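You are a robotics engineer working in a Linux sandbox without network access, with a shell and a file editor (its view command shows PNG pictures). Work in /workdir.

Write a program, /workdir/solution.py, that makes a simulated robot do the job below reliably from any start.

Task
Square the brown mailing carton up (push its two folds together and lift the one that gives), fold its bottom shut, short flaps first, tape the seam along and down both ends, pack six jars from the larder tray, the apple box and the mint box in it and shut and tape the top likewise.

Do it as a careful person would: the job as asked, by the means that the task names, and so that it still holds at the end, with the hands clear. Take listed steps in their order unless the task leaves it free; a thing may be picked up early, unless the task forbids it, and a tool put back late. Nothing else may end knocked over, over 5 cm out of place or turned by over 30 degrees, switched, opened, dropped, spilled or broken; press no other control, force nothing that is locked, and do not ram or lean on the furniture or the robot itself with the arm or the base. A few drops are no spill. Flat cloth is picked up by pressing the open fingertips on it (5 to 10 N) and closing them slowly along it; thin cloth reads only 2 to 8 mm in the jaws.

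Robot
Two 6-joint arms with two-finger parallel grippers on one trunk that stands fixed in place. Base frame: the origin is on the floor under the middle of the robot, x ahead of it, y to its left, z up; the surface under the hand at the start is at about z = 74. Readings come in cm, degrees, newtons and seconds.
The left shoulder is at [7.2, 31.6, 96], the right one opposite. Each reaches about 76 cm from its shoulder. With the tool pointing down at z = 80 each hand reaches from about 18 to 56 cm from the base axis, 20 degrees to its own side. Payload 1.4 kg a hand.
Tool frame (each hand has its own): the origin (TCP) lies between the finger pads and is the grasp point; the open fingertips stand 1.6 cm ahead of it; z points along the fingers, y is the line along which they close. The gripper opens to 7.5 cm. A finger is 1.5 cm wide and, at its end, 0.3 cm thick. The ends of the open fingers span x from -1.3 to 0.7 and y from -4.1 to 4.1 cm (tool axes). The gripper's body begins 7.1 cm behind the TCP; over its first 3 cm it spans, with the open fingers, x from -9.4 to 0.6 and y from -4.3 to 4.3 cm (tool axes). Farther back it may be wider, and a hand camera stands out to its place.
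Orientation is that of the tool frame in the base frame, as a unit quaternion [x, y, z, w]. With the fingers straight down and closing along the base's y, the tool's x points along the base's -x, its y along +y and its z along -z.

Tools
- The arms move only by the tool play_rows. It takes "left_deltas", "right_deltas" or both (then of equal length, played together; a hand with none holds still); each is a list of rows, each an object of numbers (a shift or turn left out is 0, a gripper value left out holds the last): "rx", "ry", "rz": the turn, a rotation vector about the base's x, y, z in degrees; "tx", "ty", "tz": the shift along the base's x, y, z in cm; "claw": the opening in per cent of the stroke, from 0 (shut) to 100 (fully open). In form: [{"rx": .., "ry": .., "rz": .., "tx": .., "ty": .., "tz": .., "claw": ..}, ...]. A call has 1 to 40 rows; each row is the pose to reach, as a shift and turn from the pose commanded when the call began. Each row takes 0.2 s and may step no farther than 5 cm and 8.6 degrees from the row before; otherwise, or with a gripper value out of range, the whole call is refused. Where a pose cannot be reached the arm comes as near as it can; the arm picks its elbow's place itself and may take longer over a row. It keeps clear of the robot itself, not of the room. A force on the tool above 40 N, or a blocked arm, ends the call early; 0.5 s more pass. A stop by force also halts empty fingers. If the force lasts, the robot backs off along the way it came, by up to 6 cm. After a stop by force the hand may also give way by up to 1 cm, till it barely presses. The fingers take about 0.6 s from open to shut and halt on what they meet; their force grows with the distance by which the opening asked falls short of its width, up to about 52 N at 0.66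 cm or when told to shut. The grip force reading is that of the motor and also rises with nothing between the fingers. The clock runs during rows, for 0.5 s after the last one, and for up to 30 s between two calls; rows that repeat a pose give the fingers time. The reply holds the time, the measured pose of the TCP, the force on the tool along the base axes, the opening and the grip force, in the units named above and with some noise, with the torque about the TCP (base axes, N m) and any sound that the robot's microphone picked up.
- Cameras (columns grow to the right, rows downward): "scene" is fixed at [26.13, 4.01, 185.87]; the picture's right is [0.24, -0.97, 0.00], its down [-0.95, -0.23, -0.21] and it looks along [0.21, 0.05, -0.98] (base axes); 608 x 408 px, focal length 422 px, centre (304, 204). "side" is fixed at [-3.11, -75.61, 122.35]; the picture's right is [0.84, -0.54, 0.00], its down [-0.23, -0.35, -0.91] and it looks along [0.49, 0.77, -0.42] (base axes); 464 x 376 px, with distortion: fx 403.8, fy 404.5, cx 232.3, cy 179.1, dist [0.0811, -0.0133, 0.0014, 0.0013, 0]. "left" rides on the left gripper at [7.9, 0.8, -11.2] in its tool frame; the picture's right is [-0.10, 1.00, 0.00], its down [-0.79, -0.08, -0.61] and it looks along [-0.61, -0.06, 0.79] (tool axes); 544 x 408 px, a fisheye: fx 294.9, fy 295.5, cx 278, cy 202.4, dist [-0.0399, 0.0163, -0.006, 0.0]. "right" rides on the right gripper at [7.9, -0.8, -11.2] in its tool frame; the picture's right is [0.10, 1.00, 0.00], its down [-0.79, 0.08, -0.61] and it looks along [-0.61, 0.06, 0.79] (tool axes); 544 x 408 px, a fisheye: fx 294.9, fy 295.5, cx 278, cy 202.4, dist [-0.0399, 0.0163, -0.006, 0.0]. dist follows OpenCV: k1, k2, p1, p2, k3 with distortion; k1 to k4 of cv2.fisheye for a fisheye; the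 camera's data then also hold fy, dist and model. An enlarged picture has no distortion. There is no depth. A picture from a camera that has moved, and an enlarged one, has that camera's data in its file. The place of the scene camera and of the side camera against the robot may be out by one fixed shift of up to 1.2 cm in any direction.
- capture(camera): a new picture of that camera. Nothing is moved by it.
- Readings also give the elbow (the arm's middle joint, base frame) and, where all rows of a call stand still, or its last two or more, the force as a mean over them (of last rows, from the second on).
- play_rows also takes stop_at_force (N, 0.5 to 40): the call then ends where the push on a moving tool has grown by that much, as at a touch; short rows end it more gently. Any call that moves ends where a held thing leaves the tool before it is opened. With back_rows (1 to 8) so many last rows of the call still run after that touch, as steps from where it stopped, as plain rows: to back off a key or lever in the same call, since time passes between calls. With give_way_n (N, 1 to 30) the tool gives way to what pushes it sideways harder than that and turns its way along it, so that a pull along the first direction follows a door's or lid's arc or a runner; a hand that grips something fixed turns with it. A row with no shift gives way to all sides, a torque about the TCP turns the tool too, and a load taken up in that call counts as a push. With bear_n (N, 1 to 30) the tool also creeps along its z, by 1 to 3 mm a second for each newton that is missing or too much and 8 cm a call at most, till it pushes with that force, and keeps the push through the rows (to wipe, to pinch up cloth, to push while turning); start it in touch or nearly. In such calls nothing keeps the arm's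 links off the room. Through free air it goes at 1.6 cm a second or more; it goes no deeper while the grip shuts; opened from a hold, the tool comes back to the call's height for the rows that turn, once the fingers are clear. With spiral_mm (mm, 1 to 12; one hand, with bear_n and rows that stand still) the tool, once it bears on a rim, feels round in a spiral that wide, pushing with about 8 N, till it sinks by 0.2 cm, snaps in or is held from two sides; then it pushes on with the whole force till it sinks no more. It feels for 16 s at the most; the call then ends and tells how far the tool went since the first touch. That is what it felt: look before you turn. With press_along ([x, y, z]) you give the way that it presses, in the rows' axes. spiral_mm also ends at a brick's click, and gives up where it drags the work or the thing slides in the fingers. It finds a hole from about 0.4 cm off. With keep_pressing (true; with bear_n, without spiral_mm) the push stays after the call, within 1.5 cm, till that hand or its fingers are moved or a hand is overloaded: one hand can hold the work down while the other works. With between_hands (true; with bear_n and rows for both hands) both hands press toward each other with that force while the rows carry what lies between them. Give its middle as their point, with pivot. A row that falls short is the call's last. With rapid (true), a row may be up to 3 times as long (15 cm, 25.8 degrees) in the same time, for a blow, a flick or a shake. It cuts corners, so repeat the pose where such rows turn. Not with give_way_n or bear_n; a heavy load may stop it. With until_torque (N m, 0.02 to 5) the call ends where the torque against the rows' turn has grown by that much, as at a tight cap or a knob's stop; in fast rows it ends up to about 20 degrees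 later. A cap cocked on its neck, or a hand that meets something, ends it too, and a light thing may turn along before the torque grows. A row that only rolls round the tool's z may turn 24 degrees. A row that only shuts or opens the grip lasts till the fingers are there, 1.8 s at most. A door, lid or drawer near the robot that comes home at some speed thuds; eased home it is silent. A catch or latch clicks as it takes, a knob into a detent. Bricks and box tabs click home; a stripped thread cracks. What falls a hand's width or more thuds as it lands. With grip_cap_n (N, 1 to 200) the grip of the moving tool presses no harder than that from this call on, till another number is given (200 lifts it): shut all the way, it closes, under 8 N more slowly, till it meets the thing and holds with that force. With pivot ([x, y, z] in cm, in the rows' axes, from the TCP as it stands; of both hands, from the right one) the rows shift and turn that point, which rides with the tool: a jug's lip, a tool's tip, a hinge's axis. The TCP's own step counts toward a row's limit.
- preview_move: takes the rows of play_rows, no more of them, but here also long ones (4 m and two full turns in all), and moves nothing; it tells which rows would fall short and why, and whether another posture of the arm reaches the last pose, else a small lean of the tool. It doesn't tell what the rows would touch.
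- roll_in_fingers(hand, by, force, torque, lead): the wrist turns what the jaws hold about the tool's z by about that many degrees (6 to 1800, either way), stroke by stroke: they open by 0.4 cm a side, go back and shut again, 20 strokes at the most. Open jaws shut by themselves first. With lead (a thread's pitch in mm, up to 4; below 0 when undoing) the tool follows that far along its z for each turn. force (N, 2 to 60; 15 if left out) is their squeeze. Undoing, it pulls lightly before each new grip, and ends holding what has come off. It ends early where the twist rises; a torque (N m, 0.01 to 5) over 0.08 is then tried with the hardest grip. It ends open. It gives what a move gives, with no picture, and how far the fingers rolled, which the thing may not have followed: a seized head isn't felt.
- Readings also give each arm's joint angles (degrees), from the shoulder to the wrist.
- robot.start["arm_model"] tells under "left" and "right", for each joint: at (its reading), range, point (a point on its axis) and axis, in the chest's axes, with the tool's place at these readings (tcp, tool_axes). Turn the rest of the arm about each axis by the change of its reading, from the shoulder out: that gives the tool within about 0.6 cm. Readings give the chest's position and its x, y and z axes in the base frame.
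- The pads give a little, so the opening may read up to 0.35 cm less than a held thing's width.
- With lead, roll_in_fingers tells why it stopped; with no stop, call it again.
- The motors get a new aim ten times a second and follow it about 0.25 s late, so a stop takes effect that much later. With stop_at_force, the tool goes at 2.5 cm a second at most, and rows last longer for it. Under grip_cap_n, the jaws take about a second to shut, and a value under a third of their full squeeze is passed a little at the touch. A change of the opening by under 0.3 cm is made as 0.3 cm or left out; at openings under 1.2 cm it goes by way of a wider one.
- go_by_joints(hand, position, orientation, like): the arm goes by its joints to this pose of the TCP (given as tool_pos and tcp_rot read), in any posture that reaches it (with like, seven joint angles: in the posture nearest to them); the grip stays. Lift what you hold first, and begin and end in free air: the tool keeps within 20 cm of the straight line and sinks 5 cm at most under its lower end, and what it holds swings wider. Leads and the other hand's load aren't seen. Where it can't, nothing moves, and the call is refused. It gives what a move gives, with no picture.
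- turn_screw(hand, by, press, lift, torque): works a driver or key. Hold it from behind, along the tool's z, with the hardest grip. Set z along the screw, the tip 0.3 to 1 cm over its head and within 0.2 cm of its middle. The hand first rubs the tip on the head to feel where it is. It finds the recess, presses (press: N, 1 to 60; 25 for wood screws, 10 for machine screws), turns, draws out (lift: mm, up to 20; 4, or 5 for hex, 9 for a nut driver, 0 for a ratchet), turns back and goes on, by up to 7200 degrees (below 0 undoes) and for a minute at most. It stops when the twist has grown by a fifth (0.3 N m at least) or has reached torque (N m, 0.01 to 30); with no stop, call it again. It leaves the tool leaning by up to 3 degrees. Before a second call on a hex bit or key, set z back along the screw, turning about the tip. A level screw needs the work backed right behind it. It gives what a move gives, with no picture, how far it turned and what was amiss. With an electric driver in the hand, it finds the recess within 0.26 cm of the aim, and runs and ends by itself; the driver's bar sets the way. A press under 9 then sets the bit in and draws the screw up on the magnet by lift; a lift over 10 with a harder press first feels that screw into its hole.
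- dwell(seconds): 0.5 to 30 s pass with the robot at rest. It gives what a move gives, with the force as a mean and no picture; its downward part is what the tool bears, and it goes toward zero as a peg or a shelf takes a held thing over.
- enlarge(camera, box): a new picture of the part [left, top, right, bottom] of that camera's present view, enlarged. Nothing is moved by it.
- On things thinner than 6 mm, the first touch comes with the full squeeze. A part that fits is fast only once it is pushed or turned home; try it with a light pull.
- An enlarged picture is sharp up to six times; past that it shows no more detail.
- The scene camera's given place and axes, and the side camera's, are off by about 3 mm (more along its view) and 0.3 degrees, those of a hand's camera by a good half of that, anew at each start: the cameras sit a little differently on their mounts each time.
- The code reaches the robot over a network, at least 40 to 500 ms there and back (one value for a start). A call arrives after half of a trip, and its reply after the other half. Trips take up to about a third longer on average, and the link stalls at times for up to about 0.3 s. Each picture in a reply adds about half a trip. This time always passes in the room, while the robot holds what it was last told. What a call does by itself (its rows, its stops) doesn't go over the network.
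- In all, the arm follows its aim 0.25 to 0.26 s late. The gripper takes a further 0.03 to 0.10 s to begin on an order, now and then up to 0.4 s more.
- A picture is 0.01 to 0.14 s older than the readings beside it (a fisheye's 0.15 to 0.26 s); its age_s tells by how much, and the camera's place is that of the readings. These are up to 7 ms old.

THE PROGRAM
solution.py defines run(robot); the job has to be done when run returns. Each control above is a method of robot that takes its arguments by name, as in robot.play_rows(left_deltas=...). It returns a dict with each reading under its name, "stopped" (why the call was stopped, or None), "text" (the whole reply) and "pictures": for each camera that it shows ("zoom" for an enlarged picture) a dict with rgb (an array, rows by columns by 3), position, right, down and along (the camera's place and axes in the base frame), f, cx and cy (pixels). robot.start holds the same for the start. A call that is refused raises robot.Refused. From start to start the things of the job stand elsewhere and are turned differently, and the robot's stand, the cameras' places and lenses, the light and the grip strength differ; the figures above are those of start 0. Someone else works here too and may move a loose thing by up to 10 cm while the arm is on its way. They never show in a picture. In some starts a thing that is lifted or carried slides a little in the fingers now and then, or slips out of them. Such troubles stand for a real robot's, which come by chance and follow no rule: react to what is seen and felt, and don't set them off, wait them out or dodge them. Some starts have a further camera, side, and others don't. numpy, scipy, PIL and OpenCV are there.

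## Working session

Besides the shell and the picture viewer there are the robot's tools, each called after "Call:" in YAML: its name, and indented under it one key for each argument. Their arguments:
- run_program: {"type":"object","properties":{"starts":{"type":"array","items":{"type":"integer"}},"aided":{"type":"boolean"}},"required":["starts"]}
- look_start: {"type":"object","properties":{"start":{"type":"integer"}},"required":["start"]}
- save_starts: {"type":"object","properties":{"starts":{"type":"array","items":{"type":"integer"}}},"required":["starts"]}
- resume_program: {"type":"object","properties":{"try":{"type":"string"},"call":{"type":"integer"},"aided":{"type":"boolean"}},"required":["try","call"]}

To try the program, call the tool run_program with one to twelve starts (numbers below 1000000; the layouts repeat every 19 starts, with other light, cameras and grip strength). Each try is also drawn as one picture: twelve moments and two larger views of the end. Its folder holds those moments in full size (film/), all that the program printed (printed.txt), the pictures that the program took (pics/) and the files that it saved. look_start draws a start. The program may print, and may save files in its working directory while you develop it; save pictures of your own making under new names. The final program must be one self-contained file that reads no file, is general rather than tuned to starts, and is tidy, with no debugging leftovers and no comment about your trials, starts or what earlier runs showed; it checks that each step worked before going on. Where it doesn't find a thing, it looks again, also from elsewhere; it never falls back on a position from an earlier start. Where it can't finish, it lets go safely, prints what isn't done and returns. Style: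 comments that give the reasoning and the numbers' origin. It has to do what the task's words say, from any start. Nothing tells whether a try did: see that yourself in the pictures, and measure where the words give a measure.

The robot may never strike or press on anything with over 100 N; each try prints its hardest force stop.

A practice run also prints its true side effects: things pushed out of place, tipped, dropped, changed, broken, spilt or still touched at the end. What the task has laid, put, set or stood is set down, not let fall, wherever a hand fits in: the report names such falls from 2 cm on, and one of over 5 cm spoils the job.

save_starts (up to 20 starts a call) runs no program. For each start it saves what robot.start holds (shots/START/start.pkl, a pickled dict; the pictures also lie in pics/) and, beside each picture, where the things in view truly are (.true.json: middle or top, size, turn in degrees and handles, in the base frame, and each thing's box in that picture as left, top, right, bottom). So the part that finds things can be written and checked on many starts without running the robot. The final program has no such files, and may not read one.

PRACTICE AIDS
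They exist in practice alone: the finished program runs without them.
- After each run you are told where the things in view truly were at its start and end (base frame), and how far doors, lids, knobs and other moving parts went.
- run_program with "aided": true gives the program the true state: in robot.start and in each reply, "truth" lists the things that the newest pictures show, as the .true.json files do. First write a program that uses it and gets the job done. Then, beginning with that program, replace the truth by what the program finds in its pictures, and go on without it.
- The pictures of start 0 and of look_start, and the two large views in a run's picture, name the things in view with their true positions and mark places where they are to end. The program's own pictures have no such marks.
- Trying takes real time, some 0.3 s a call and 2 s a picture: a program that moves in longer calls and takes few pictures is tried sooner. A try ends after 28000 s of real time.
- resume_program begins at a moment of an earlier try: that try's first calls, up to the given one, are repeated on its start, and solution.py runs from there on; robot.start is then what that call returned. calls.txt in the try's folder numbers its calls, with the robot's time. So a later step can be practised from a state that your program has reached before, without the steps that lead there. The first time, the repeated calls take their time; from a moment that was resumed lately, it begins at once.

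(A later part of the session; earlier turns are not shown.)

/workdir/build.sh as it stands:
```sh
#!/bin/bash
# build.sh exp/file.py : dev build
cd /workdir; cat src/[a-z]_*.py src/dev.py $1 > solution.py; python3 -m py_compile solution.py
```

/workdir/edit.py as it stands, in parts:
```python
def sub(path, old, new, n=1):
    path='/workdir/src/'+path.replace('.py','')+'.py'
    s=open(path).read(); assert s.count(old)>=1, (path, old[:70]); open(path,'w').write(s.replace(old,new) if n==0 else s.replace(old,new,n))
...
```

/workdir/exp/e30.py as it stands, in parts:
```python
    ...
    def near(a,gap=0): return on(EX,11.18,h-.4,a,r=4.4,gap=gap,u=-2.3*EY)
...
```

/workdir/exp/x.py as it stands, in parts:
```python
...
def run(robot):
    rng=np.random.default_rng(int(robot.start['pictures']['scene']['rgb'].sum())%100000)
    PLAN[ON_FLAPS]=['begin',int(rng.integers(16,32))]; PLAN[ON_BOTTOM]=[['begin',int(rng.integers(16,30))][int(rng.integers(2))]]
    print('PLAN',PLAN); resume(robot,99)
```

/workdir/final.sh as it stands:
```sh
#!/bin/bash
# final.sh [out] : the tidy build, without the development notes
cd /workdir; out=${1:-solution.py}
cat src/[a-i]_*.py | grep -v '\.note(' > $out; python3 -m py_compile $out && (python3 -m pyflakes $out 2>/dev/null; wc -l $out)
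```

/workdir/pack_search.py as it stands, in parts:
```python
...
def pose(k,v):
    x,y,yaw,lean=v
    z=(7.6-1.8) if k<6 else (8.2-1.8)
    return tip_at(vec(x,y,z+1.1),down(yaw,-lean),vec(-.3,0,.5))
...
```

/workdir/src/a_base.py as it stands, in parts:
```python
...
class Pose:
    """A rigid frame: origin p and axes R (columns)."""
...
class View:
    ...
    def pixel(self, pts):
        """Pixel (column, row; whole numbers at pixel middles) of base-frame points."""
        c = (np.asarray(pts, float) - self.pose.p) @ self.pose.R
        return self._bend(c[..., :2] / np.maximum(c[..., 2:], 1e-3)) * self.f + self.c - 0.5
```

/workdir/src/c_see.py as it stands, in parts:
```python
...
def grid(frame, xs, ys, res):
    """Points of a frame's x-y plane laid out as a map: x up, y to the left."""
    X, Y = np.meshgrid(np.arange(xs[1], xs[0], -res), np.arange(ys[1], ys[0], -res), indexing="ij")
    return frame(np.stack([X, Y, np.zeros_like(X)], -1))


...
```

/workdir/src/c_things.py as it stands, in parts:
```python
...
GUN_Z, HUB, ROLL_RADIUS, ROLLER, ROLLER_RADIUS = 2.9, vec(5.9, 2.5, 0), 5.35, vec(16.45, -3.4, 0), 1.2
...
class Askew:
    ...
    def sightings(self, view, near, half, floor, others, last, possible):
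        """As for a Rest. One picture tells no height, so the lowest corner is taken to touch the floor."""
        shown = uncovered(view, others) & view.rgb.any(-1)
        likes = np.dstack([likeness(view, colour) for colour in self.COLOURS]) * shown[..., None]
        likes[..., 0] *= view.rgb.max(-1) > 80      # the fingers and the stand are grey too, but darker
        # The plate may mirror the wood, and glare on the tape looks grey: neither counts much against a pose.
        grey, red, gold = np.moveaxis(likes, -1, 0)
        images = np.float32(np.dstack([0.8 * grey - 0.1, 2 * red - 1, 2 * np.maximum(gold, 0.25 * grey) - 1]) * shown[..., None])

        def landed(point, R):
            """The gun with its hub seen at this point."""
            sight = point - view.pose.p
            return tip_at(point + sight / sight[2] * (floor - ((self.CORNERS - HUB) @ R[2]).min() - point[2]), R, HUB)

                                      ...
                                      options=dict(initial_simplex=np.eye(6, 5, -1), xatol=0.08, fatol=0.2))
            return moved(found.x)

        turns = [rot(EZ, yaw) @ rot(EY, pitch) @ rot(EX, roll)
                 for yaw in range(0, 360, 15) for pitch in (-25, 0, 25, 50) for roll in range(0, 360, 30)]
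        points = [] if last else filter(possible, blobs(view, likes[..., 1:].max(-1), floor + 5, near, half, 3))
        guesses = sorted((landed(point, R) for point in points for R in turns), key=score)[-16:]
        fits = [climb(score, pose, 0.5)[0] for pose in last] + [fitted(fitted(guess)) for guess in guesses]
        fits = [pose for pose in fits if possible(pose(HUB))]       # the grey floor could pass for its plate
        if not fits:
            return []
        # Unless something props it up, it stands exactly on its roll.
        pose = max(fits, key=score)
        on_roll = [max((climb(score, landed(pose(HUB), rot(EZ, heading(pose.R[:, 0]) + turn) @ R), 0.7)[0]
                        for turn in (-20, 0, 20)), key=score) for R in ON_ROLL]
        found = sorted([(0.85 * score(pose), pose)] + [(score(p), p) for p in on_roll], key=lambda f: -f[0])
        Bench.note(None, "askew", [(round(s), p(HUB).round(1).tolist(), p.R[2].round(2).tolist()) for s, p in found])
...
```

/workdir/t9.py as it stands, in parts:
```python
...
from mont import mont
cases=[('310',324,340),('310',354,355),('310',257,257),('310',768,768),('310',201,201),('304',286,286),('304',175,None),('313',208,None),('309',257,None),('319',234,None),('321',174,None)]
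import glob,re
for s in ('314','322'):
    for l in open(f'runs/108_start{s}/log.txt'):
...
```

View /workdir/v.png

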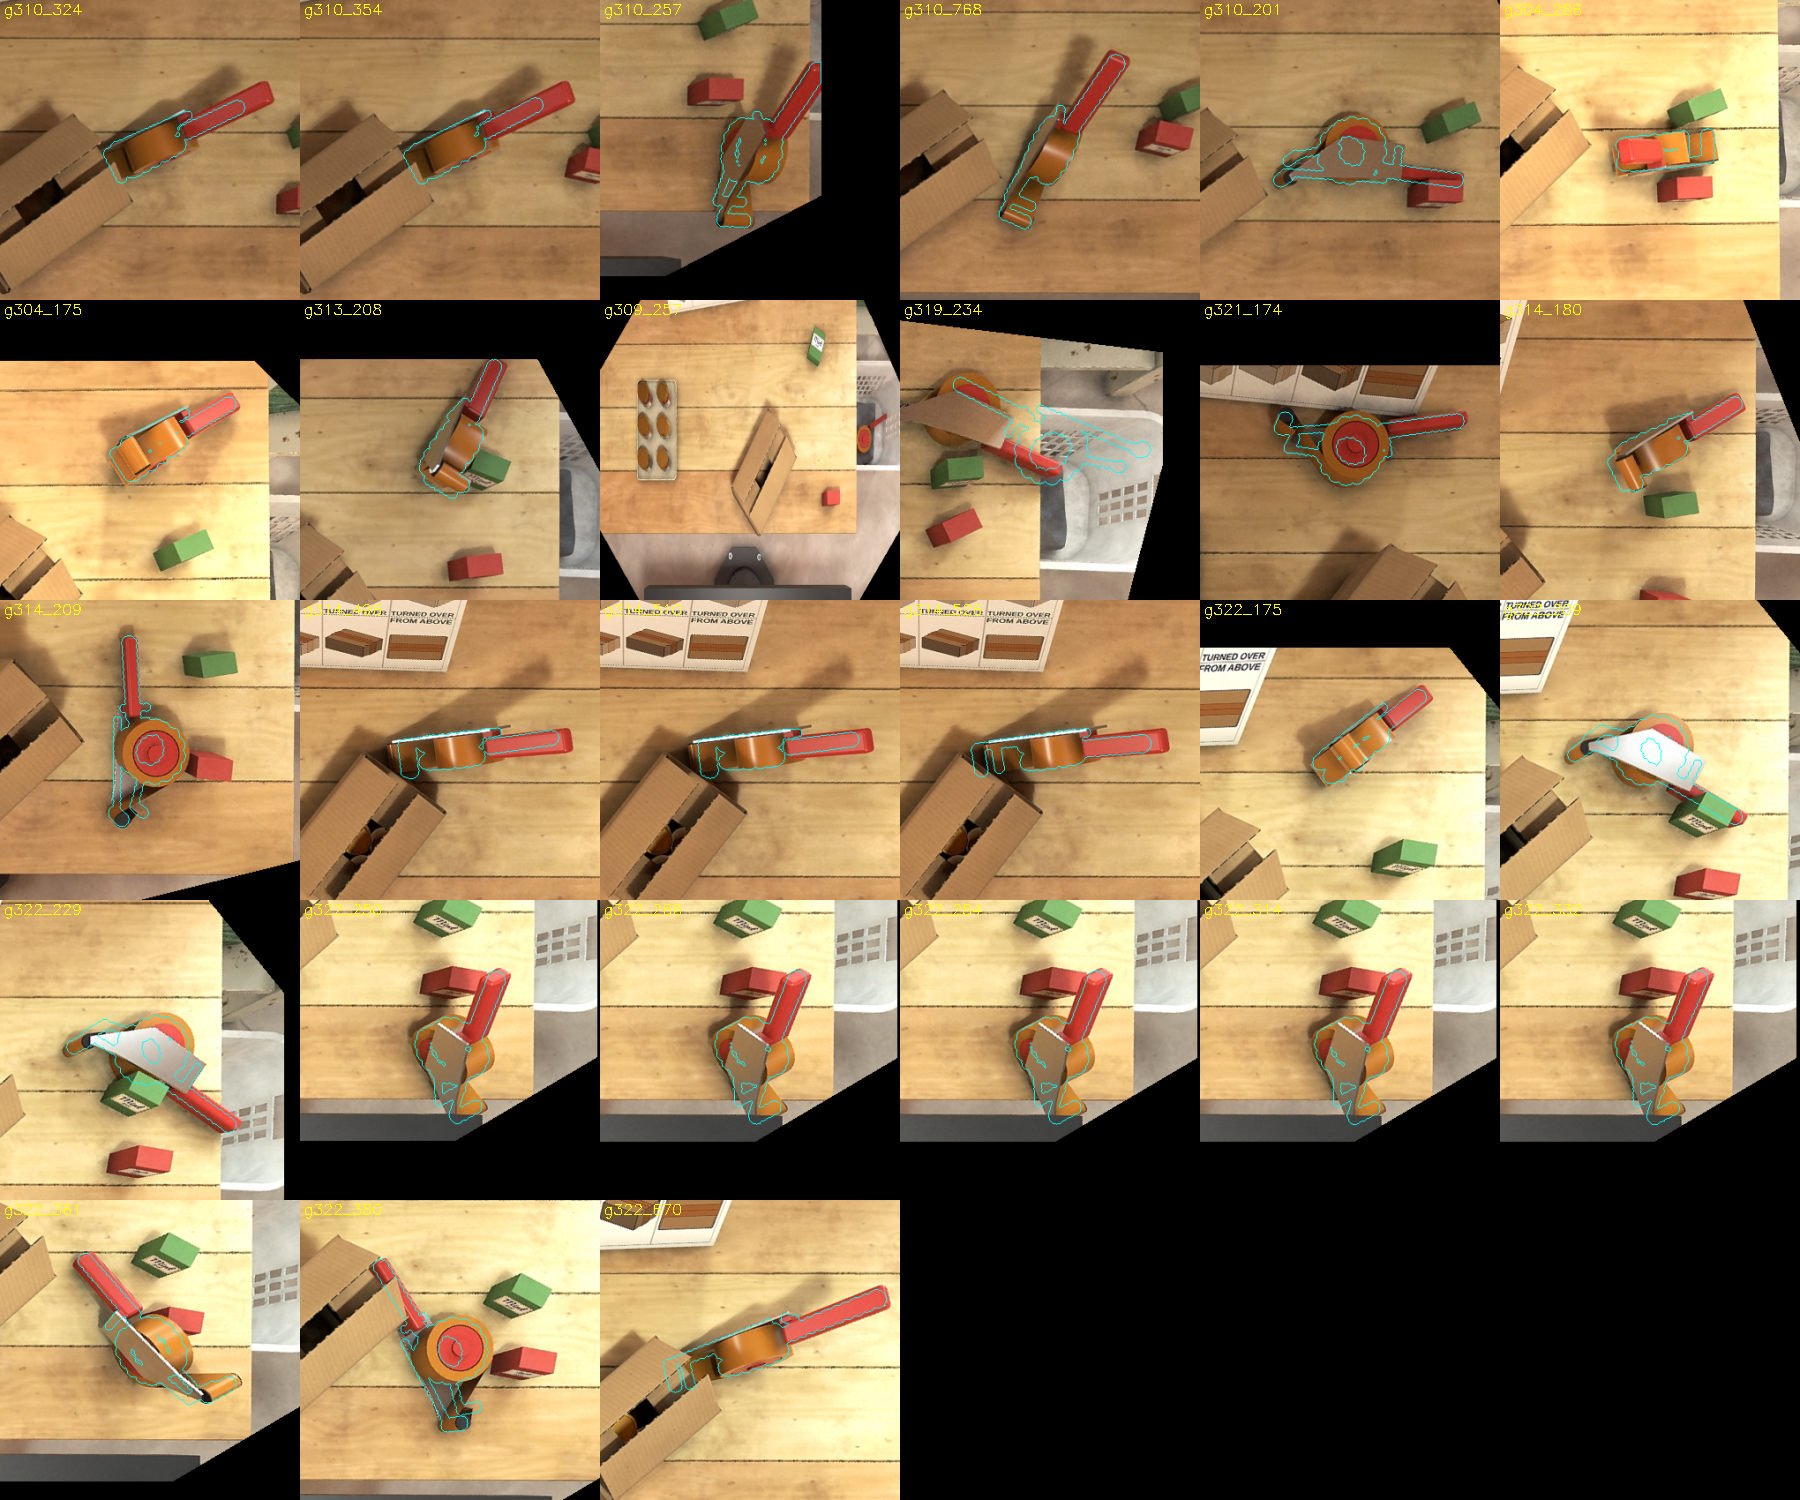

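```bash
cd /workdir && cat > /tmp/e2.py <<'E'
import sys; sys.path.insert(0,'/workdir')
from edit import *
sub('c_things','''        likes[..., 0] *= view.rgb.max(-1) > 80      # the fingers and the stand are grey too, but darker
''','''        # The fingers and the stand are grey too, but darker; and so is most of what shows beside the bench.
        top = [near, *filter(possible, grid(Pose((*near[:2], floor)), (-half - 20, half + 20), (-half - 20, half + 20), 2).reshape(-1, 3))]
        hull = cv2.convexHull(np.clip(view.pixel(top), -4000, 4000).astype(np.int32))
        likes[..., 0] *= (view.rgb.max(-1) > 80) * cv2.fillConvexPoly(np.zeros(shown.shape, np.uint8), hull, 1)
''')
sub('c_things','''if possible(pose(HUB))]       # the grey floor could pass for its plate''','''if possible(pose(HUB))]''')
E
python3 /tmp/e2.py; sed -i "s/^for s in ('314','322'):/for s in ():/; s/cases=\[('310',324,340)/cases=[('322',229,0),('322',209,0),('310',324,340)/" t9.py; python3 t9.py | cut -c1-330; sed -i 's/resume(robot,99)/resume(robot,6)/' exp/x.py; grep -n "def resume" -A22 src/dev.py; ./build.sh exp/x.py
```

```text
322 229 2.5 [('askew', [(73, [56.8, -47.4, 76.8], [0.06, -0.04, -1.0]), (-1, [51.2, -43.4, 79.3], [0.35, -0.94, 0.0]), (-108, [53.3, -46.1, 79.4], [-0.76, -0.65, 0.0])])] [ 47.8 -56.3  76.1] ([53.2, -49.2, 76.7], [[46.6, -56.0, 76.1]])
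322 209 2.9 [('askew', [(65, [60.6, -36.3, 76.7], [0.06, -0.03, -1.0]), (-39, [54.5, -33.7, 79.3], [0.35, -0.94, 0.0]), (-45, [58.9, -27.4, 79.4], [-0.76, -0.65, 0.0])])] [ 52.5 -46.   76.1] ([56.9, -38.4, 76.8], [[51.0, -45.8, 76.1]])
310 324 6.2 [('askew', [(83, [50.5, -26.3, 79.3], [0.35, -0.94, 0.0]), (80, [51.3, -28.0, 79.4], [-0.76, -0.65, 0.0]), (74, [50.7, -26.1, 79.5], [0.27, -0.96, -0.05])])] [ 56.3 -37.4  77.3] ([52.4, -30.2, 82.7], [[54.1, -34.9, 90.8]])
310 354 4.1 [('askew', [(68, [50.5, -26.2, 79.3], [0.35, -0.94, 0.0]), (61, [51.2, -25.7, 79.7], [0.35, -0.92, -0.18]), (47, [51.3, -27.9, 79.4], [-0.76, -0.65, 0.0])])] [ 56.6 -37.1  77.3] ([52.4, -30.2, 82.7], [[54.1, -34.9, 90.8]])
310 257 5.3 [('askew', [(85, [32.9, -57.0, 79.4], [-0.76, -0.65, 0.0]), (64, [29.9, -57.2, 79.7], [0.11, -0.97, 0.21]), (50, [30.5, -56.3, 79.3], [0.35, -0.94, 0.0])])] [ 39.  -57.3  90.4] ([35.2, -57.9, 82.7], [[40.1, -58.1, 90.8]])
310 768 6.1 [('askew', [(90, [46.2, -30.8, 79.4], [-0.76, -0.65, 0.0]), (80, [44.5, -29.8, 79.4], [-0.1, -0.99, -0.04]), (62, [44.6, -30.0, 79.3], [0.35, -0.94, 0.0])])] [ 51.9 -33.3  90.4] ([48.5, -32.2, 82.7], [[53.0, -34.1, 90.8]])
310 201 2.6 [('askew', [(42, [50.2, -38.2, 76.6], [0.01, -0.02, -1.0]), (-45, [51.8, -38.1, 79.3], [0.35, -0.94, 0.0]), (-88, [51.4, -38.7, 79.4], [-0.76, -0.65, 0.0])])] [ 46.1 -50.1  76.5] ([49.3, -42.2, 76.7], [[46.7, -51.4, 76.1]])
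304 286 4.2 [('askew', [(43, [46.3, -32.3, 79.6], [-0.74, -0.66, 0.12]), (31, [46.3, -32.1, 79.4], [-0.76, -0.65, 0.0]), (-44, [45.4, -31.3, 79.3], [0.35, -0.94, 0.0])])] [ 44.4 -26.1  90.5] ([44.9, -30.2, 82.7], [[44.1, -25.4, 90.8]])
304 175 2.2 [('askew', [(60, [70.5, -33.8, 79.3], [0.35, -0.94, 0.0]), (51, [70.6, -33.8, 79.4], [0.35, -0.94, -0.02]), (2, [70.7, -34.5, 79.4], [-0.76, -0.65, 0.0])])] [ 77.3 -44.3  77.3] ([71.8, -36.5, 78.9], [[76.7, -44.4, 77.2]])
313 208 4.1 [('askew', [(39, [71.0, -40.6, 79.3], [0.35, -0.94, 0.0]), (34, [70.8, -40.9, 79.5], [0.35, -0.93, 0.06]), (4, [71.0, -40.1, 79.4], [-0.76, -0.65, 0.0])])] [ 81.8 -47.   77.3] ([74.3, -42.0, 78.9], [[82.3, -46.9, 77.2]])
309 257 3.3 [('askew', [(-31, [37.6, -39.3, 80.2], [-0.78, -0.6, 0.18]), (-37, [38.2, -39.8, 79.4], [-0.76, -0.65, 0.0]), (-133, [39.4, -40.7, 79.3], [0.35, -0.94, 0.0])])] None []
319 234 2.9 [('askew', [(66, [67.9, -36.5, 76.6], [0.01, -0.01, -1.0]), (0, [93.7, -65.3, 79.4], [-0.76, -0.65, 0.0]), (-64, [67.2, -35.9, 79.3], [0.35, -0.94, 0.0])])] [ 60.4 -46.7  76.5] ([64.6, -39.1, 76.7], [[59.4, -47.1, 76.0]])
321 174 4.0 [('askew', [(128, [72.5, -3.6, 77.0], [-0.01, -0.03, 1.0]), (45, [72.8, -3.5, 79.4], [-0.76, -0.65, 0.0]), (34, [73.4, -3.0, 79.3], [0.35, -0.94, 0.0])])] [ 76.5 -15.5  76.9] []
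267:def resume(robot,last=99,fix=lambda job:0):
268-    try:
269-        if robot.start['time']<1: return stages(robot,0,last)
270-        run,k=find_ck(robot); return stages(robot,k+1,last,run,fix)
271-    except Exception as e:
272-        if DRY: raise
273-        import traceback; print(traceback.format_exc()); print('FAILED crash',repr(e))
274-
275-
276-
277-def _ray(self, px):
278-    want = (np.asarray(px, float) + 0.5 - self.c) / self.f
279-    n = want
280-    if self.model == "fisheye":
281-        k, d = self.dist, np.linalg.norm(want, axis=-1, keepdims=True) + 1e-9
282-        t = d
283-        for _ in range(8):
284-            t = d / (1 + t * t * (k[0] + t * t * (k[1] + t * t * (k[2] + t * t * k[3]))))
285-        n = want / d * np.tan(np.minimum(t, 1.55))
286-    elif self.model:
287-        for _ in range(8):
288-            n = n + want - self._bend(n)
289-    return np.concatenate([n, np.ones_like(n[..., :1])], -1) @ self.pose.R.T
```

```bash
cd /workdir && sed -i 's/^PLAN={}/PLAN={}; Job.persist.__defaults__=(4,); Job.give_up=lambda self:None/' exp/x.py && ./build.sh exp/x.py && python3 -m py_compile solution.py
```

```text
(no output)
```

Call:
run_program:
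  starts: [304,310,313,319]
  aided: true

```text
start 304: the program ran to its end; ended at 479 s after 278 calls; force stops 0; side effects: none; picture: runs/109_start304/film.png
truly, at the start (base frame, cm): brown mailing carton middle [41.0, 13.6, 74.2], turned -87.0 degrees; jar middle [36.6, 40.7, 77.7], turned -99.0 degrees; brown mailing carton inside top [36.8, 13.4, 81.8], turned -87.0 degrees; jar middle [44.5, 32.3, 77.7], turned -99.0 degrees; jar middle [52.4, 40.7, 77.7], turned -90.0 degrees; jar middle [44.5, 40.7, 77.7], turned -81.0 degrees; jar middle [52.4, 32.3, 77.7], turned -81.0 degrees; jar middle [36.6, 32.3, 77.7], turned -90.0 degrees; apple box middle [39.9, -38.1, 77.6], turned -88.0 degrees; mint box middle [54.3, -39.4, 77.6], turned -67.0 degrees; brown mailing carton back bottom flap middle [33.2, -1.8, 75.1], turned to 0.0 degrees (shut 90.0, open 0.0); brown mailing carton right bottom flap middle [33.7, -5.3, 74.4], turned to -0.0 degrees (shut 90.0, open 0.0); brown mailing carton back wall middle [41.8, -1.3, 75.1], turned to 178.0 degrees (shut 90.0, open 0.0); brown mailing carton front bottom flap middle [32.4, 13.2, 74.2], turned to 0.0 degrees (shut 90.0, open 0.0); brown mailing carton right wall middle [42.0, -4.9, 74.4], turned to 2.0 degrees (shut 90.0, open 0.0); brown mailing carton left bottom flap middle [32.6, 16.7, 74.8], turned to 0.0 degrees (shut 90.0, open 0.0)
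truly, at the end (base frame, cm): brown mailing carton middle [36.3, -10.2, 86.4], turned -41.0 degrees; jar middle [36.6, 40.7, 77.7], turned -99.0 degrees; brown mailing carton inside top [41.4, -4.4, 90.6], turned -41.0 degrees; jar middle [44.5, 32.3, 77.7], turned -99.0 degrees; jar middle [52.4, 40.7, 77.7], turned -90.0 degrees; jar middle [44.5, 40.7, 77.7], turned -81.0 degrees; jar middle [52.4, 32.3, 77.7], turned -81.0 degrees; jar middle [36.6, 32.3, 77.7], turned -90.0 degrees; apple box middle [39.9, -38.1, 77.6], turned -88.0 degrees; mint box middle [54.3, -39.4, 77.6], turned -67.0 degrees; larder tray middle [44.5, 36.5, 74.7], turned -90.0 degrees; brown mailing carton front bottom flap middle [38.3, -7.9, 93.5], turned to 52.7 degrees (shut 90.0, open 0.0); brown mailing carton right bottom flap middle [47.2, -9.3, 90.9], turned to 88.5 degrees (shut 90.0, open 0.0); brown mailing carton front top flap middle [36.4, -10.2, 77.8], turned to 1.1 degrees (shut 90.0, open 0.0); brown mailing carton right wall middle [50.0, -11.9, 86.4], turned to 88.2 degrees (shut 90.0, open 0.0); brown mailing carton left wall middle [33.1, 2.8, 86.4], turned to 88.2 degrees (shut 90.0, open 0.0)
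truly, parts that move: brown mailing carton back bottom flap turns from 90 (shut) to 0 (open) degrees: 0 at the start, -12.4 to 90.3 on the way, 52.7 at the end; brown mailing carton right bottom flap turns from 90 (shut) to 0 (open) degrees: -0 at the start, -0 to 111.3 on the way, 88.5 at the end; brown mailing carton back wall turns from 90 (shut) to 0 (open) degrees: 178 at the start, 45 to 178 on the way, 91.8 at the end; brown mailing carton front bottom flap turns from 90 (shut) to 0 (open) degrees: 0 at the start, -1.4 to 90.3 on the way, 52.7 at the end; brown mailing carton right wall turns from 90 (shut) to 0 (open) degrees: 2 at the start, 2 to 135 on the way, 88.2 at the end; brown mailing carton left bottom flap turns from 90 (shut) to 0 (open) degrees: 0 at the start, 0 to 106.8 on the way, 88.5 at the end; brown mailing carton left wall turns from 90 (shut) to 0 (open) degrees: 2 at the start, 2 to 103.6 on the way, 88.2 at the end; brown mailing carton left top flap turns from 90 (shut) to 0 (open) degrees: 0 at the start, 0 to 1.4 on the way, 1.2 at the end
FAILED 6 tape the bottom the tape gun is out of reach

start 310: the program ran to its end; ended at 686 s after 342 calls; force stops 0; side effects: none; picture: runs/109_start310/film.png
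truly, at the start (base frame, cm): brown mailing carton middle [42.8, -9.6, 74.2], turned -96.0 degrees; jar middle [49.5, 25.7, 77.7], turned -81.0 degrees; brown mailing carton inside top [38.6, -9.1, 81.9], turned -96.0 degrees; jar middle [49.5, 17.3, 77.7], turned -99.0 degrees; jar middle [57.4, 17.3, 77.7], turned -81.0 degrees; jar middle [41.6, 17.3, 77.7], turned -90.0 degrees; jar middle [41.6, 25.7, 77.7], turned -99.0 degrees; jar middle [57.4, 25.7, 77.7], turned -90.0 degrees; apple box middle [43.9, -52.3, 77.6], turned -83.0 degrees; mint box middle [55.2, -54.7, 77.6], turned -69.0 degrees; brown mailing carton back bottom flap middle [32.6, -23.5, 75.1], turned to 0.0 degrees (shut 90.0, open 0.0); brown mailing carton front bottom flap middle [34.2, -8.6, 74.2], turned to 0.0 degrees (shut 90.0, open 0.0); brown mailing carton left bottom flap middle [35.0, -5.2, 74.9], turned to 0.0 degrees (shut 90.0, open 0.0); brown mailing carton right bottom flap middle [32.6, -27.1, 74.4], turned to -0.0 degrees (shut 90.0, open 0.0); brown mailing carton back wall middle [41.1, -24.5, 75.1], turned to 178.0 degrees (shut 90.0, open 0.0); brown mailing carton left wall middle [43.2, -6.1, 74.9], turned to 2.0 degrees (shut 90.0, open 0.0)
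truly, at the end (base frame, cm): brown mailing carton middle [34.2, -12.5, 86.4], turned -53.0 degrees; jar middle [49.5, 25.7, 77.7], turned -81.0 degrees; brown mailing carton inside top [40.3, -7.9, 90.6], turned -53.0 degrees; jar middle [49.5, 17.3, 77.7], turned -99.0 degrees; jar middle [57.4, 17.3, 77.7], turned -81.0 degrees; jar middle [41.6, 17.3, 77.7], turned -90.0 degrees; jar middle [41.6, 25.7, 77.7], turned -99.0 degrees; jar middle [57.4, 25.7, 77.7], turned -90.0 degrees; apple box middle [43.9, -52.3, 77.6], turned -83.0 degrees; mint box middle [55.2, -54.7, 77.6], turned -69.0 degrees; red tape gun middle [29.3, -48.1, 76.9], turned 30.0 degrees; larder tray middle [49.5, 21.5, 74.7], turned -90.0 degrees; brown mailing carton right wall middle [47.1, -16.9, 86.4], turned to 89.2 degrees (shut 90.0, open 0.0); brown mailing carton right top flap middle [47.1, -16.8, 78.2], turned to 1.3 degrees (shut 90.0, open 0.0); brown mailing carton right bottom flap middle [44.8, -13.8, 90.8], turned to 90.0 degrees (shut 90.0, open 0.0); brown mailing carton front bottom flap middle [37.2, -10.2, 91.2], turned to 90.3 degrees (shut 90.0, open 0.0)
truly, parts that move: brown mailing carton back bottom flap turns from 90 (shut) to 0 (open) degrees: 0 at the start, -11 to 90.3 on the way, 90.3 at the end; brown mailing carton front bottom flap turns from 90 (shut) to 0 (open) degrees: 0 at the start, -0.5 to 90.3 on the way, 90.3 at the end; brown mailing carton left bottom flap turns from 90 (shut) to 0 (open) degrees: 0 at the start, 0 to 99.8 on the way, 90 at the end; brown mailing carton right bottom flap turns from 90 (shut) to 0 (open) degrees: -0 at the start, -0 to 107.3 on the way, 90 at the end; brown mailing carton back wall turns from 90 (shut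) to 0 (open) degrees: 178 at the start, 45 to 178 on the way, 90.8 at the end; brown mailing carton left wall turns from 90 (shut) to 0 (open) degrees: 2 at the start, 2 to 101 on the way, 89.2 at the end; brown mailing carton right wall turns from 90 (shut) to 0 (open) degrees: 2 at the start, 2 to 135 on the way, 89.2 at the end; brown mailing carton right top flap turns from 90 (shut) to 0 (open) degrees: -0 at the start, -0 to 1.3 on the way, 1.3 at the end
DONE up to 6

start 313: the program ran to its end; ended at 767 s after 437 calls; force stops 0; side effects: none; picture: runs/109_start313/film.png
truly, at the start (base frame, cm): brown mailing carton middle [52.1, 8.1, 74.2], turned -113.0 degrees; jar middle [59.5, 35.7, 77.7], turned -81.0 degrees; brown mailing carton inside top [48.2, 9.7, 81.8], turned -113.0 degrees; jar middle [67.4, 27.3, 77.7], turned -81.0 degrees; jar middle [67.4, 35.7, 77.7], turned -90.0 degrees; jar middle [51.6, 27.3, 77.7], turned -90.0 degrees; jar middle [51.6, 35.7, 77.7], turned -99.0 degrees; jar middle [59.5, 27.3, 77.7], turned -99.0 degrees; apple box middle [52.4, -44.8, 77.6], turned -84.0 degrees; mint box middle [67.8, -44.9, 77.6], turned -117.0 degrees; brown mailing carton right bottom flap middle [37.3, -5.8, 74.4], turned to -0.0 degrees (shut 90.0, open 0.0); brown mailing carton back bottom flap middle [38.3, -2.4, 75.1], turned to 0.0 degrees (shut 90.0, open 0.0); brown mailing carton back wall middle [46.3, -5.7, 75.1], turned to 178.0 degrees (shut 90.0, open 0.0); brown mailing carton front bottom flap middle [44.1, 11.4, 74.2], turned to 0.0 degrees (shut 90.0, open 0.0); brown mailing carton back top flap middle [54.2, -9.1, 75.1], turned to 0.0 degrees (shut 90.0, open 0.0); brown mailing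 carton left bottom flap middle [45.8, 14.5, 74.8], turned to 0.0 degrees (shut 90.0, open 0.0)
truly, at the end (base frame, cm): brown mailing carton middle [39.1, -15.5, 86.4], turned -39.0 degrees; jar middle [59.5, 35.7, 77.7], turned -81.0 degrees; brown mailing carton inside top [43.8, -9.5, 90.6], turned -39.0 degrees; jar middle [67.4, 27.3, 77.7], turned -81.0 degrees; jar middle [67.4, 35.7, 77.7], turned -90.0 degrees; jar middle [51.6, 27.3, 77.7], turned -90.0 degrees; jar middle [51.6, 35.7, 77.7], turned -99.0 degrees; jar middle [59.5, 27.3, 77.7], turned -99.0 degrees; apple box middle [52.4, -46.5, 77.6], turned -91.0 degrees; mint box middle [72.7, -47.4, 75.7], turned -117.0 degrees; red tape gun middle [38.0, -43.0, 76.9], turned 60.0 degrees; brown mailing carton right wall middle [52.8, -16.7, 86.4], turned to 87.4 degrees (shut 90.0, open 0.0); brown mailing carton front bottom flap middle [41.4, -12.5, 91.2], turned to 90.3 degrees (shut 90.0, open 0.0); brown mailing carton right bottom flap middle [50.0, -14.2, 90.8], turned to 90.0 degrees (shut 90.0, open 0.0); brown mailing carton back bottom flap middle [46.8, -6.9, 91.2], turned to 90.3 degrees (shut 90.0, open 0.0); larder tray middle [59.5, 31.5, 74.7], turned -90.0 degrees
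truly, parts that move: brown mailing carton right bottom flap turns from 90 (shut) to 0 (open) degrees: -0 at the start, -0 to 108.6 on the way, 90 at the end; brown mailing carton back bottom flap turns from 90 (shut) to 0 (open) degrees: 0 at the start, -11 to 90.3 on the way, 90.3 at the end; brown mailing carton back wall turns from 90 (shut) to 0 (open) degrees: 178 at the start, 45 to 178 on the way, 92.6 at the end; brown mailing carton front bottom flap turns from 90 (shut) to 0 (open) degrees: 0 at the start, -1.4 to 90.3 on the way, 90.3 at the end; brown mailing carton back top flap turns from 90 (shut) to 0 (open) degrees: 0 at the start, 0 to 1.9 on the way, 0.7 at the end; brown mailing carton left bottom flap turns from 90 (shut) to 0 (open) degrees: 0 at the start, 0 to 101.4 on the way, 90 at the end; brown mailing carton left wall turns from 90 (shut) to 0 (open) degrees: 2 at the start, 2 to 135 on the way, 87.4 at the end; brown mailing carton right top flap turns from 90 (shut) to 0 (open) degrees: -0 at the start, -0 to -0 on the way, -0 at the end
DONE up to 6

start 319: the program ran to its end; ended at 515 s after 265 calls; force stops 0; side effects: none; picture: runs/109_start319/film.png
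truly, at the start (base frame, cm): brown mailing carton middle [43.5, 17.1, 74.2], turned -88.0 degrees; jar middle [49.5, 37.3, 77.7], turned -99.0 degrees; brown mailing carton inside top [39.2, 17.0, 81.8], turned -88.0 degrees; jar middle [57.4, 45.7, 77.7], turned -90.0 degrees; jar middle [41.6, 37.3, 77.7], turned -90.0 degrees; jar middle [49.5, 45.7, 77.7], turned -81.0 degrees; jar middle [41.6, 45.7, 77.7], turned -99.0 degrees; jar middle [57.4, 37.3, 77.7], turned -81.0 degrees; apple box middle [47.4, -34.6, 77.6], turned -64.0 degrees; mint box middle [56.5, -35.3, 77.6], turned -87.0 degrees; brown mailing carton back bottom flap middle [35.2, 1.9, 75.1], turned to 0.0 degrees (shut 90.0, open 0.0); brown mailing carton back wall middle [43.9, 2.2, 75.1], turned to 178.0 degrees (shut 90.0, open 0.0); brown mailing carton left bottom flap middle [35.1, 20.4, 74.8], turned to 0.0 degrees (shut 90.0, open 0.0); brown mailing carton front bottom flap middle [34.8, 16.9, 74.2], turned to 0.0 degrees (shut 90.0, open 0.0); brown mailing carton left wall middle [43.4, 20.7, 74.8], turned to 2.0 degrees (shut 90.0, open 0.0); brown mailing carton back top flap middle [52.5, 2.4, 75.1], turned to 0.0 degrees (shut 90.0, open 0.0)
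truly, at the end (base frame, cm): brown mailing carton middle [35.4, -11.6, 86.4], turned -46.0 degrees; jar middle [49.5, 37.3, 77.7], turned -99.0 degrees; brown mailing carton inside top [41.0, -6.3, 90.6], turned -46.0 degrees; jar middle [57.4, 45.7, 77.7], turned -90.0 degrees; jar middle [41.6, 37.3, 77.7], turned -90.0 degrees; jar middle [49.5, 45.7, 77.7], turned -81.0 degrees; jar middle [41.6, 45.7, 77.7], turned -99.0 degrees; jar middle [57.4, 37.3, 77.7], turned -81.0 degrees; apple box middle [47.4, -34.6, 77.6], turned -64.0 degrees; mint box middle [56.3, -35.5, 77.6], turned -86.0 degrees; red tape gun middle [32.3, -39.7, 76.9], turned 70.0 degrees; brown mailing carton front top flap middle [35.4, -11.6, 77.8], turned to -0.3 degrees (shut 90.0, open 0.0); brown mailing carton right wall middle [48.9, -14.6, 86.4], turned to 88.1 degrees (shut 90.0, open 0.0); larder tray middle [49.5, 41.5, 74.7], turned -90.0 degrees; brown mailing carton right bottom flap middle [46.3, -11.8, 90.8], turned to 90.0 degrees (shut 90.0, open 0.0); brown mailing carton front bottom flap middle [38.2, -9.0, 91.2], turned to 90.3 degrees (shut 90.0, open 0.0)
truly, parts that move: brown mailing carton back bottom flap turns from 90 (shut) to 0 (open) degrees: 0 at the start, -10.3 to 90.3 on the way, 90.3 at the end; brown mailing carton back wall turns from 90 (shut) to 0 (open) degrees: 178 at the start, 45 to 178 on the way, 91.9 at the end; brown mailing carton left bottom flap turns from 90 (shut) to 0 (open) degrees: 0 at the start, 0 to 100.3 on the way, 90 at the end; brown mailing carton front bottom flap turns from 90 (shut) to 0 (open) degrees: 0 at the start, -0.7 to 90.3 on the way, 90.3 at the end; brown mailing carton left wall turns from 90 (shut) to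 0 (open) degrees: 2 at the start, 2 to 100.5 on the way, 88.1 at the end; brown mailing carton back top flap turns from 90 (shut) to 0 (open) degrees: 0 at the start, 0 to 1.9 on the way, 1.9 at the end; brown mailing carton left top flap turns from 90 (shut) to 0 (open) degrees: 0 at the start, 0 to 1.4 on the way, 1.1 at the end; brown mailing carton front top flap turns from 90 (shut) to 0 (open) degrees: 0 at the start, -0.3 to 1.8 on the way, -0.3 at the end
DONE up to 6
```

```bash
cd /workdir; ./final.sh; cp solution.py final_2020.py; for s in 304 310 313 319; do echo == $s; grep "DROP\|shift\|drag\|search tape\|MISHAP\|STOPPED" runs/109_start$s/log.txt | grep -v "left the tool" | cut -c1-190 | head -34; done
```

```text
2816 solution.py
== 304
[42] 56s shift tape gun 17 2.03 ('right', array([ 30. , -37.7,  76.9]), array([0., 0., 1.]))
[45] 61s search tape gun  fisheye moved [0.2 0. ] up [0. 0. 1.] | true [ 47.5 -21.3  76.9] yaw 7 tilt 0 err [ 0.6 -0.4  0. ]
[151] 292s search tape gun  fisheye moved [ 0.  -0.1] up [0. 0. 1.] | true [ 28.8 -38.8  76.9] yaw 69 tilt 0 err [ 0.5 -0.6  0. ]
DROP at hub [ 59. -22.  95.] x [-0.1  0.1 -1. ] z [-0.7 -0.7  0. ]
[160] 308s MISHAP dropped
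[174] 327s search tape gun F scene moved [ 14.6 -17.1] up [ 0.4 -0.9  0. ] 
[188] 327s shift tape gun 0 -inf None
[188] 327s drag tape gun right [ 69.44 -36.75  83.95] [-4.66 17.39  0.  ] [ 0.64 -0.   -0.77] 2.11
[210] 365s search tape gun F scene moved [-2.   2.6] up [ 0.4 -0.9  0. ] 
[210] 365s shift tape gun 1 1.62 ('right', array([ 37.8, -25.3,  78.3]), array([ 0.1, -0.4,  0.9]))
[231] 404s search tape gun F scene moved [-0.6 -0.1] up [0. 0. 1.] | true [ 38.5 -25.8  76.9] yaw 156 tilt 0 err [ 0.2 -0.5  0. ]
[239] 424s search tape gun  fisheye moved [-0.   0.1] up [0. 0. 1.] | true [ 38.5 -25.8  76.9] yaw 156 tilt 0 err [ 0.1 -0.5  0. ]
DROP at hub [ 63. -23.  94.] x [-0.2  0.2 -1. ] z [-0.7 -0.8 -0. ]
[245] 439s MISHAP dropped
[259] 458s search tape gun F scene moved [13.7  8.4] up [0. 0. 1.] 
[273] 458s shift tape gun 0 -inf None
[273] 458s drag tape gun right [ 70.76 -12.45  79.8 ] [-12.73  12.73   0.  ] [ 0.66 -0.38 -0.64] -1.42
[273] 458s MISHAP the tape gun is out of reach
[276] 473s shift tape gun 0 -inf None
[276] 473s drag tape gun right [ 70.76 -12.45  79.8 ] [-12.73  12.73   0.  ] [ 0.66 -0.38 -0.64] -1.42
[276] 473s MISHAP the tape gun is out of reach
== 310
[42] 83s shift tape gun 4 1.22 ('right', array([ 30.7, -46.7,  76.9]), array([0., 0., 1.]))
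[45] 89s search tape gun  fisheye moved [0.1 0.2] up [0. 0. 1.] | true [ 56.1 -33.9  76.9] yaw -3 tilt 0 err [0.2 0.  0. ]
[143] 320s search tape gun  fisheye moved [0.4 0.3] up [0. 0. 1.] | true [ 29.5 -47.1  76.9] yaw 33 tilt 0 err [ 0.1 -0.   0. ]
DROP at hub [ 54. -25.  95.] x [-0.1  0.1 -1. ] z [-0.8 -0.6  0. ]
[152] 339s MISHAP dropped
[166] 359s search tape gun F scene moved [ 13.5 -19.4] up [ 0.4 -0.9  0. ] 
[180] 359s shift tape gun 0 -inf None
[180] 359s drag tape gun right [ 64.12 -42.1   83.72] [-7.   12.12  0.  ] [ 0.5  -0.   -0.87] 2.05
[202] 407s search tape gun F scene moved [-1.3  2. ] up [ 0.4 -0.9  0. ] 
[202] 407s shift tape gun 3 2.66 ('right', array([ 39.7, -29.8,  78.3]), array([ 0.1, -0.4,  0.9]))
[223] 451s search tape gun F scene moved [-0.   0.3] up [0. 0. 1.] | true [ 38.8 -30.8  76.9] yaw 65 tilt 0 err [ 0.  -0.1  0. ]
[229] 472s search tape gun  fisheye moved [0.  0.1] up [0. 0. 1.] | true [ 38.8 -30.8  76.9] yaw 65 tilt 0 err [0. 0. 0.]
DROP at hub [ 56. -29.  99.] x [-0.2  0.2 -1. ] z [-0.8 -0.6  0. ]
[235] 490s MISHAP dropped
[249] 510s search tape gun F scene moved [13.4  0.9] up [0. 0. 1.] 
[263] 510s shift tape gun 0 -inf None
[263] 510s drag tape gun right [ 65.53 -25.07  79.8 ] [-15.59  -9.     0.  ] [ 0.5  -0.   -0.87] 3.2
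[282] 552s search tape gun F scene moved [0.7 4.1] up [0. 0. 1.] 
[282] 552s shift tape gun 1 0.98 ('right', array([ 30.7, -46.7,  76.9]), array([0., 0., 1.]))
[285] 564s search tape gun  fisheye moved [-0.   0.1] up [0. 0. 1.] | true [ 53.5 -32.3  76.9] yaw 157 tilt 0 err [-0.2 -0.1  0. ]
[301] 598s search tape gun  fisheye moved [-0.2  0. ] up [0. 0. 1.] | true [ 28.8 -47.4  76.9] yaw 30 tilt 0 err [0.2 0.  0. ]
== 313
[42] 75s shift tape gun 12 2.65 ('right', array([ 38.7, -41.8,  76.9]), array([0., 0., 1.]))
[45] 81s search tape gun  fisheye moved [0.9 0. ] up [0. 0. 1.] | true [ 65.8 -29.7  76.9] yaw -3 tilt 0 err [ 0.9 -0.3  0. ]
[155] 318s search tape gun  fisheye moved [-0.6 -1.1] up [0. 0. 1.] | true [ 37.3 -44.   76.9] yaw 60 tilt 0 err [-0.2 -0.2  0. ]
[157] 319s search tape gun  fisheye moved [-0.1  0. ] up [0. 0. 1.] | true [ 37.3 -44.   76.9] yaw 60 tilt 0 err [-0.3 -0.2  0. ]
DROP at hub [ 60. -28.  95.] x [-0.1  0.1 -1. ] z [-0.7 -0.7  0. ]
[166] 338s MISHAP dropped
[180] 358s search tape gun F scene moved [ 20.4 -11.4] up [0. 0. 1.] 
[194] 358s shift tape gun 0 -inf None
[194] 358s drag tape gun right [ 73.77 -35.71  79.8 ] [-13.52   3.62   0.  ] [ 0.77 -0.   -0.64] 4.65
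[216] 397s search tape gun F scene moved [ 7.6 -4. ] up [0. 0. 1.] 
[216] 397s shift tape gun 0 -inf None
[216] 397s drag tape gun right [ 68.67 -35.16  79.8 ] [-9.66 -2.59  0.  ] [ 0.43 -0.25 -0.87] 2.65
[233] 424s search tape gun F scene moved [1.4 3.7] up [0. 0. 1.] 
[233] 424s shift tape gun 0 -inf None
[233] 424s drag tape gun right [ 59.36 -35.41  79.8 ] [1.55 5.8  0.  ] [ 0.09 -0.15 -0.98] 2.69
[252] 453s search tape gun F scene moved [-0.2  1.1] up [0. 0. 1.] 
[252] 453s shift tape gun 0 -inf None
[252] 453s drag tape gun right [ 60.82 -28.21  79.8 ] [-17.39  -4.66   0.  ] [ 0.3   0.17 -0.94] 2.24
[271] 483s search tape gun F scene moved [14.7  3.6] up [0. 0. 1.] 
[271] 483s shift tape gun 0 -inf None
[271] 483s drag tape gun right [ 58.37 -28.91  79.8 ] [-10.   0.   0.] [ 0.17  0.3  -0.94] 2.87
[290] 511s search tape gun F scene moved [ 8.8 -0.3] up [0. 0. 1.] 
[290] 511s shift tape gun 0 -inf None
[290] 511s drag tape gun right [ 57.32 -28.98  79.8 ] [-6.  0.  0.] [ 0.15  0.09 -0.98] 2.28
[310] 538s search tape gun F scene moved [ 3.4 -0.3] up [0. 0. 1.] 
[310] 538s shift tape gun 1 2.75 ('right', array([ 38.7, -41.8,  76.9]), array([0., 0., 1.]))
[313] 548s search tape gun  fisheye moved [0.2 0.1] up [0. 0. 1.] | true [ 57.8 -31.2  76.9] yaw 123 tilt 0 err [-0.  -0.2  0. ]
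[331] 579s search tape gun  fisheye moved [-0.1 -0.2] up [0. 0. 1.] | true [ 37.8 -43.1  76.9] yaw 59 tilt 0 err [-0.2 -0.2  0. ]
DROP at hub [ 51. -38.  91.] x [-0.5  0.8 -0.3] z [-0.8 -0.3  0.4]
[337] 592s MISHAP dropped
  [339] play_rows STOPPED: stopped in row 6 (left hand): the arm was blocked (hand on something outside); the command
[339] 596s MISHAP an arm ran into something
[355] 613s search tape gun F scene moved [1.4 6.7] up [-0.8 -0.7  0. ] 
[369] 613s shift tape gun 9 1.27 ('right', array([ 41. , -33. ,  76.9]), array([0., 0., 1.]))
== 319
[38] 61s shift tape gun 17 2.44 ('right', array([ 34. , -37.7,  76.9]), array([0., 0., 1.]))
[41] 67s search tape gun  fisheye moved [ 0.4 -0.1] up [0. 0. 1.] | true [ 54.9 -16.6  76.9] yaw 4 tilt 0 err [ 0.5 -0.5  0. ]
[150] 304s search tape gun  fisheye moved [-0.  -0.4] up [0. 0. 1.] | true [ 33.2 -39.4  76.9] yaw 70 tilt 0 err [ 0.1 -0.3  0. ]
DROP at hub [ 57. -23.  95.] x [-0.1  0.1 -1. ] z [-0.8 -0.7  0. ]
[159] 322s MISHAP dropped
[171] 341s search tape gun F scene moved [ 17.  -19.2] up [ 0.4 -0.9  0. ] 
[181] 341s shift tape gun 0 -inf None
[181] 341s drag tape gun right [ 70.64 -40.11  83.72] [-9.9  9.9  0. ] [ 0.64 -0.   -0.77] 2.87
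[201] 379s search tape gun F scene moved [-3.   1.8] up [ 0.4 -0.9  0. ] 
[201] 379s shift tape gun 1 0.55 ('right', array([ 33.4, -43.9,  79.2]), array([ 0.2, -0.6,  0.8]))
[220] 417s search tape gun F scene moved [2.7 3. ] up [0. 0. 1.] | true [ 37.1 -41.9  76.9] yaw 132 tilt 0 err [-0.2 -0.4  0. ]
[226] 434s search tape gun  fisheye moved [-0.3  0.2] up [0. 0. 1.] | true [ 37.1 -41.9  76.9] yaw 132 tilt 0 err [-0.4 -0.2  0. ]
```

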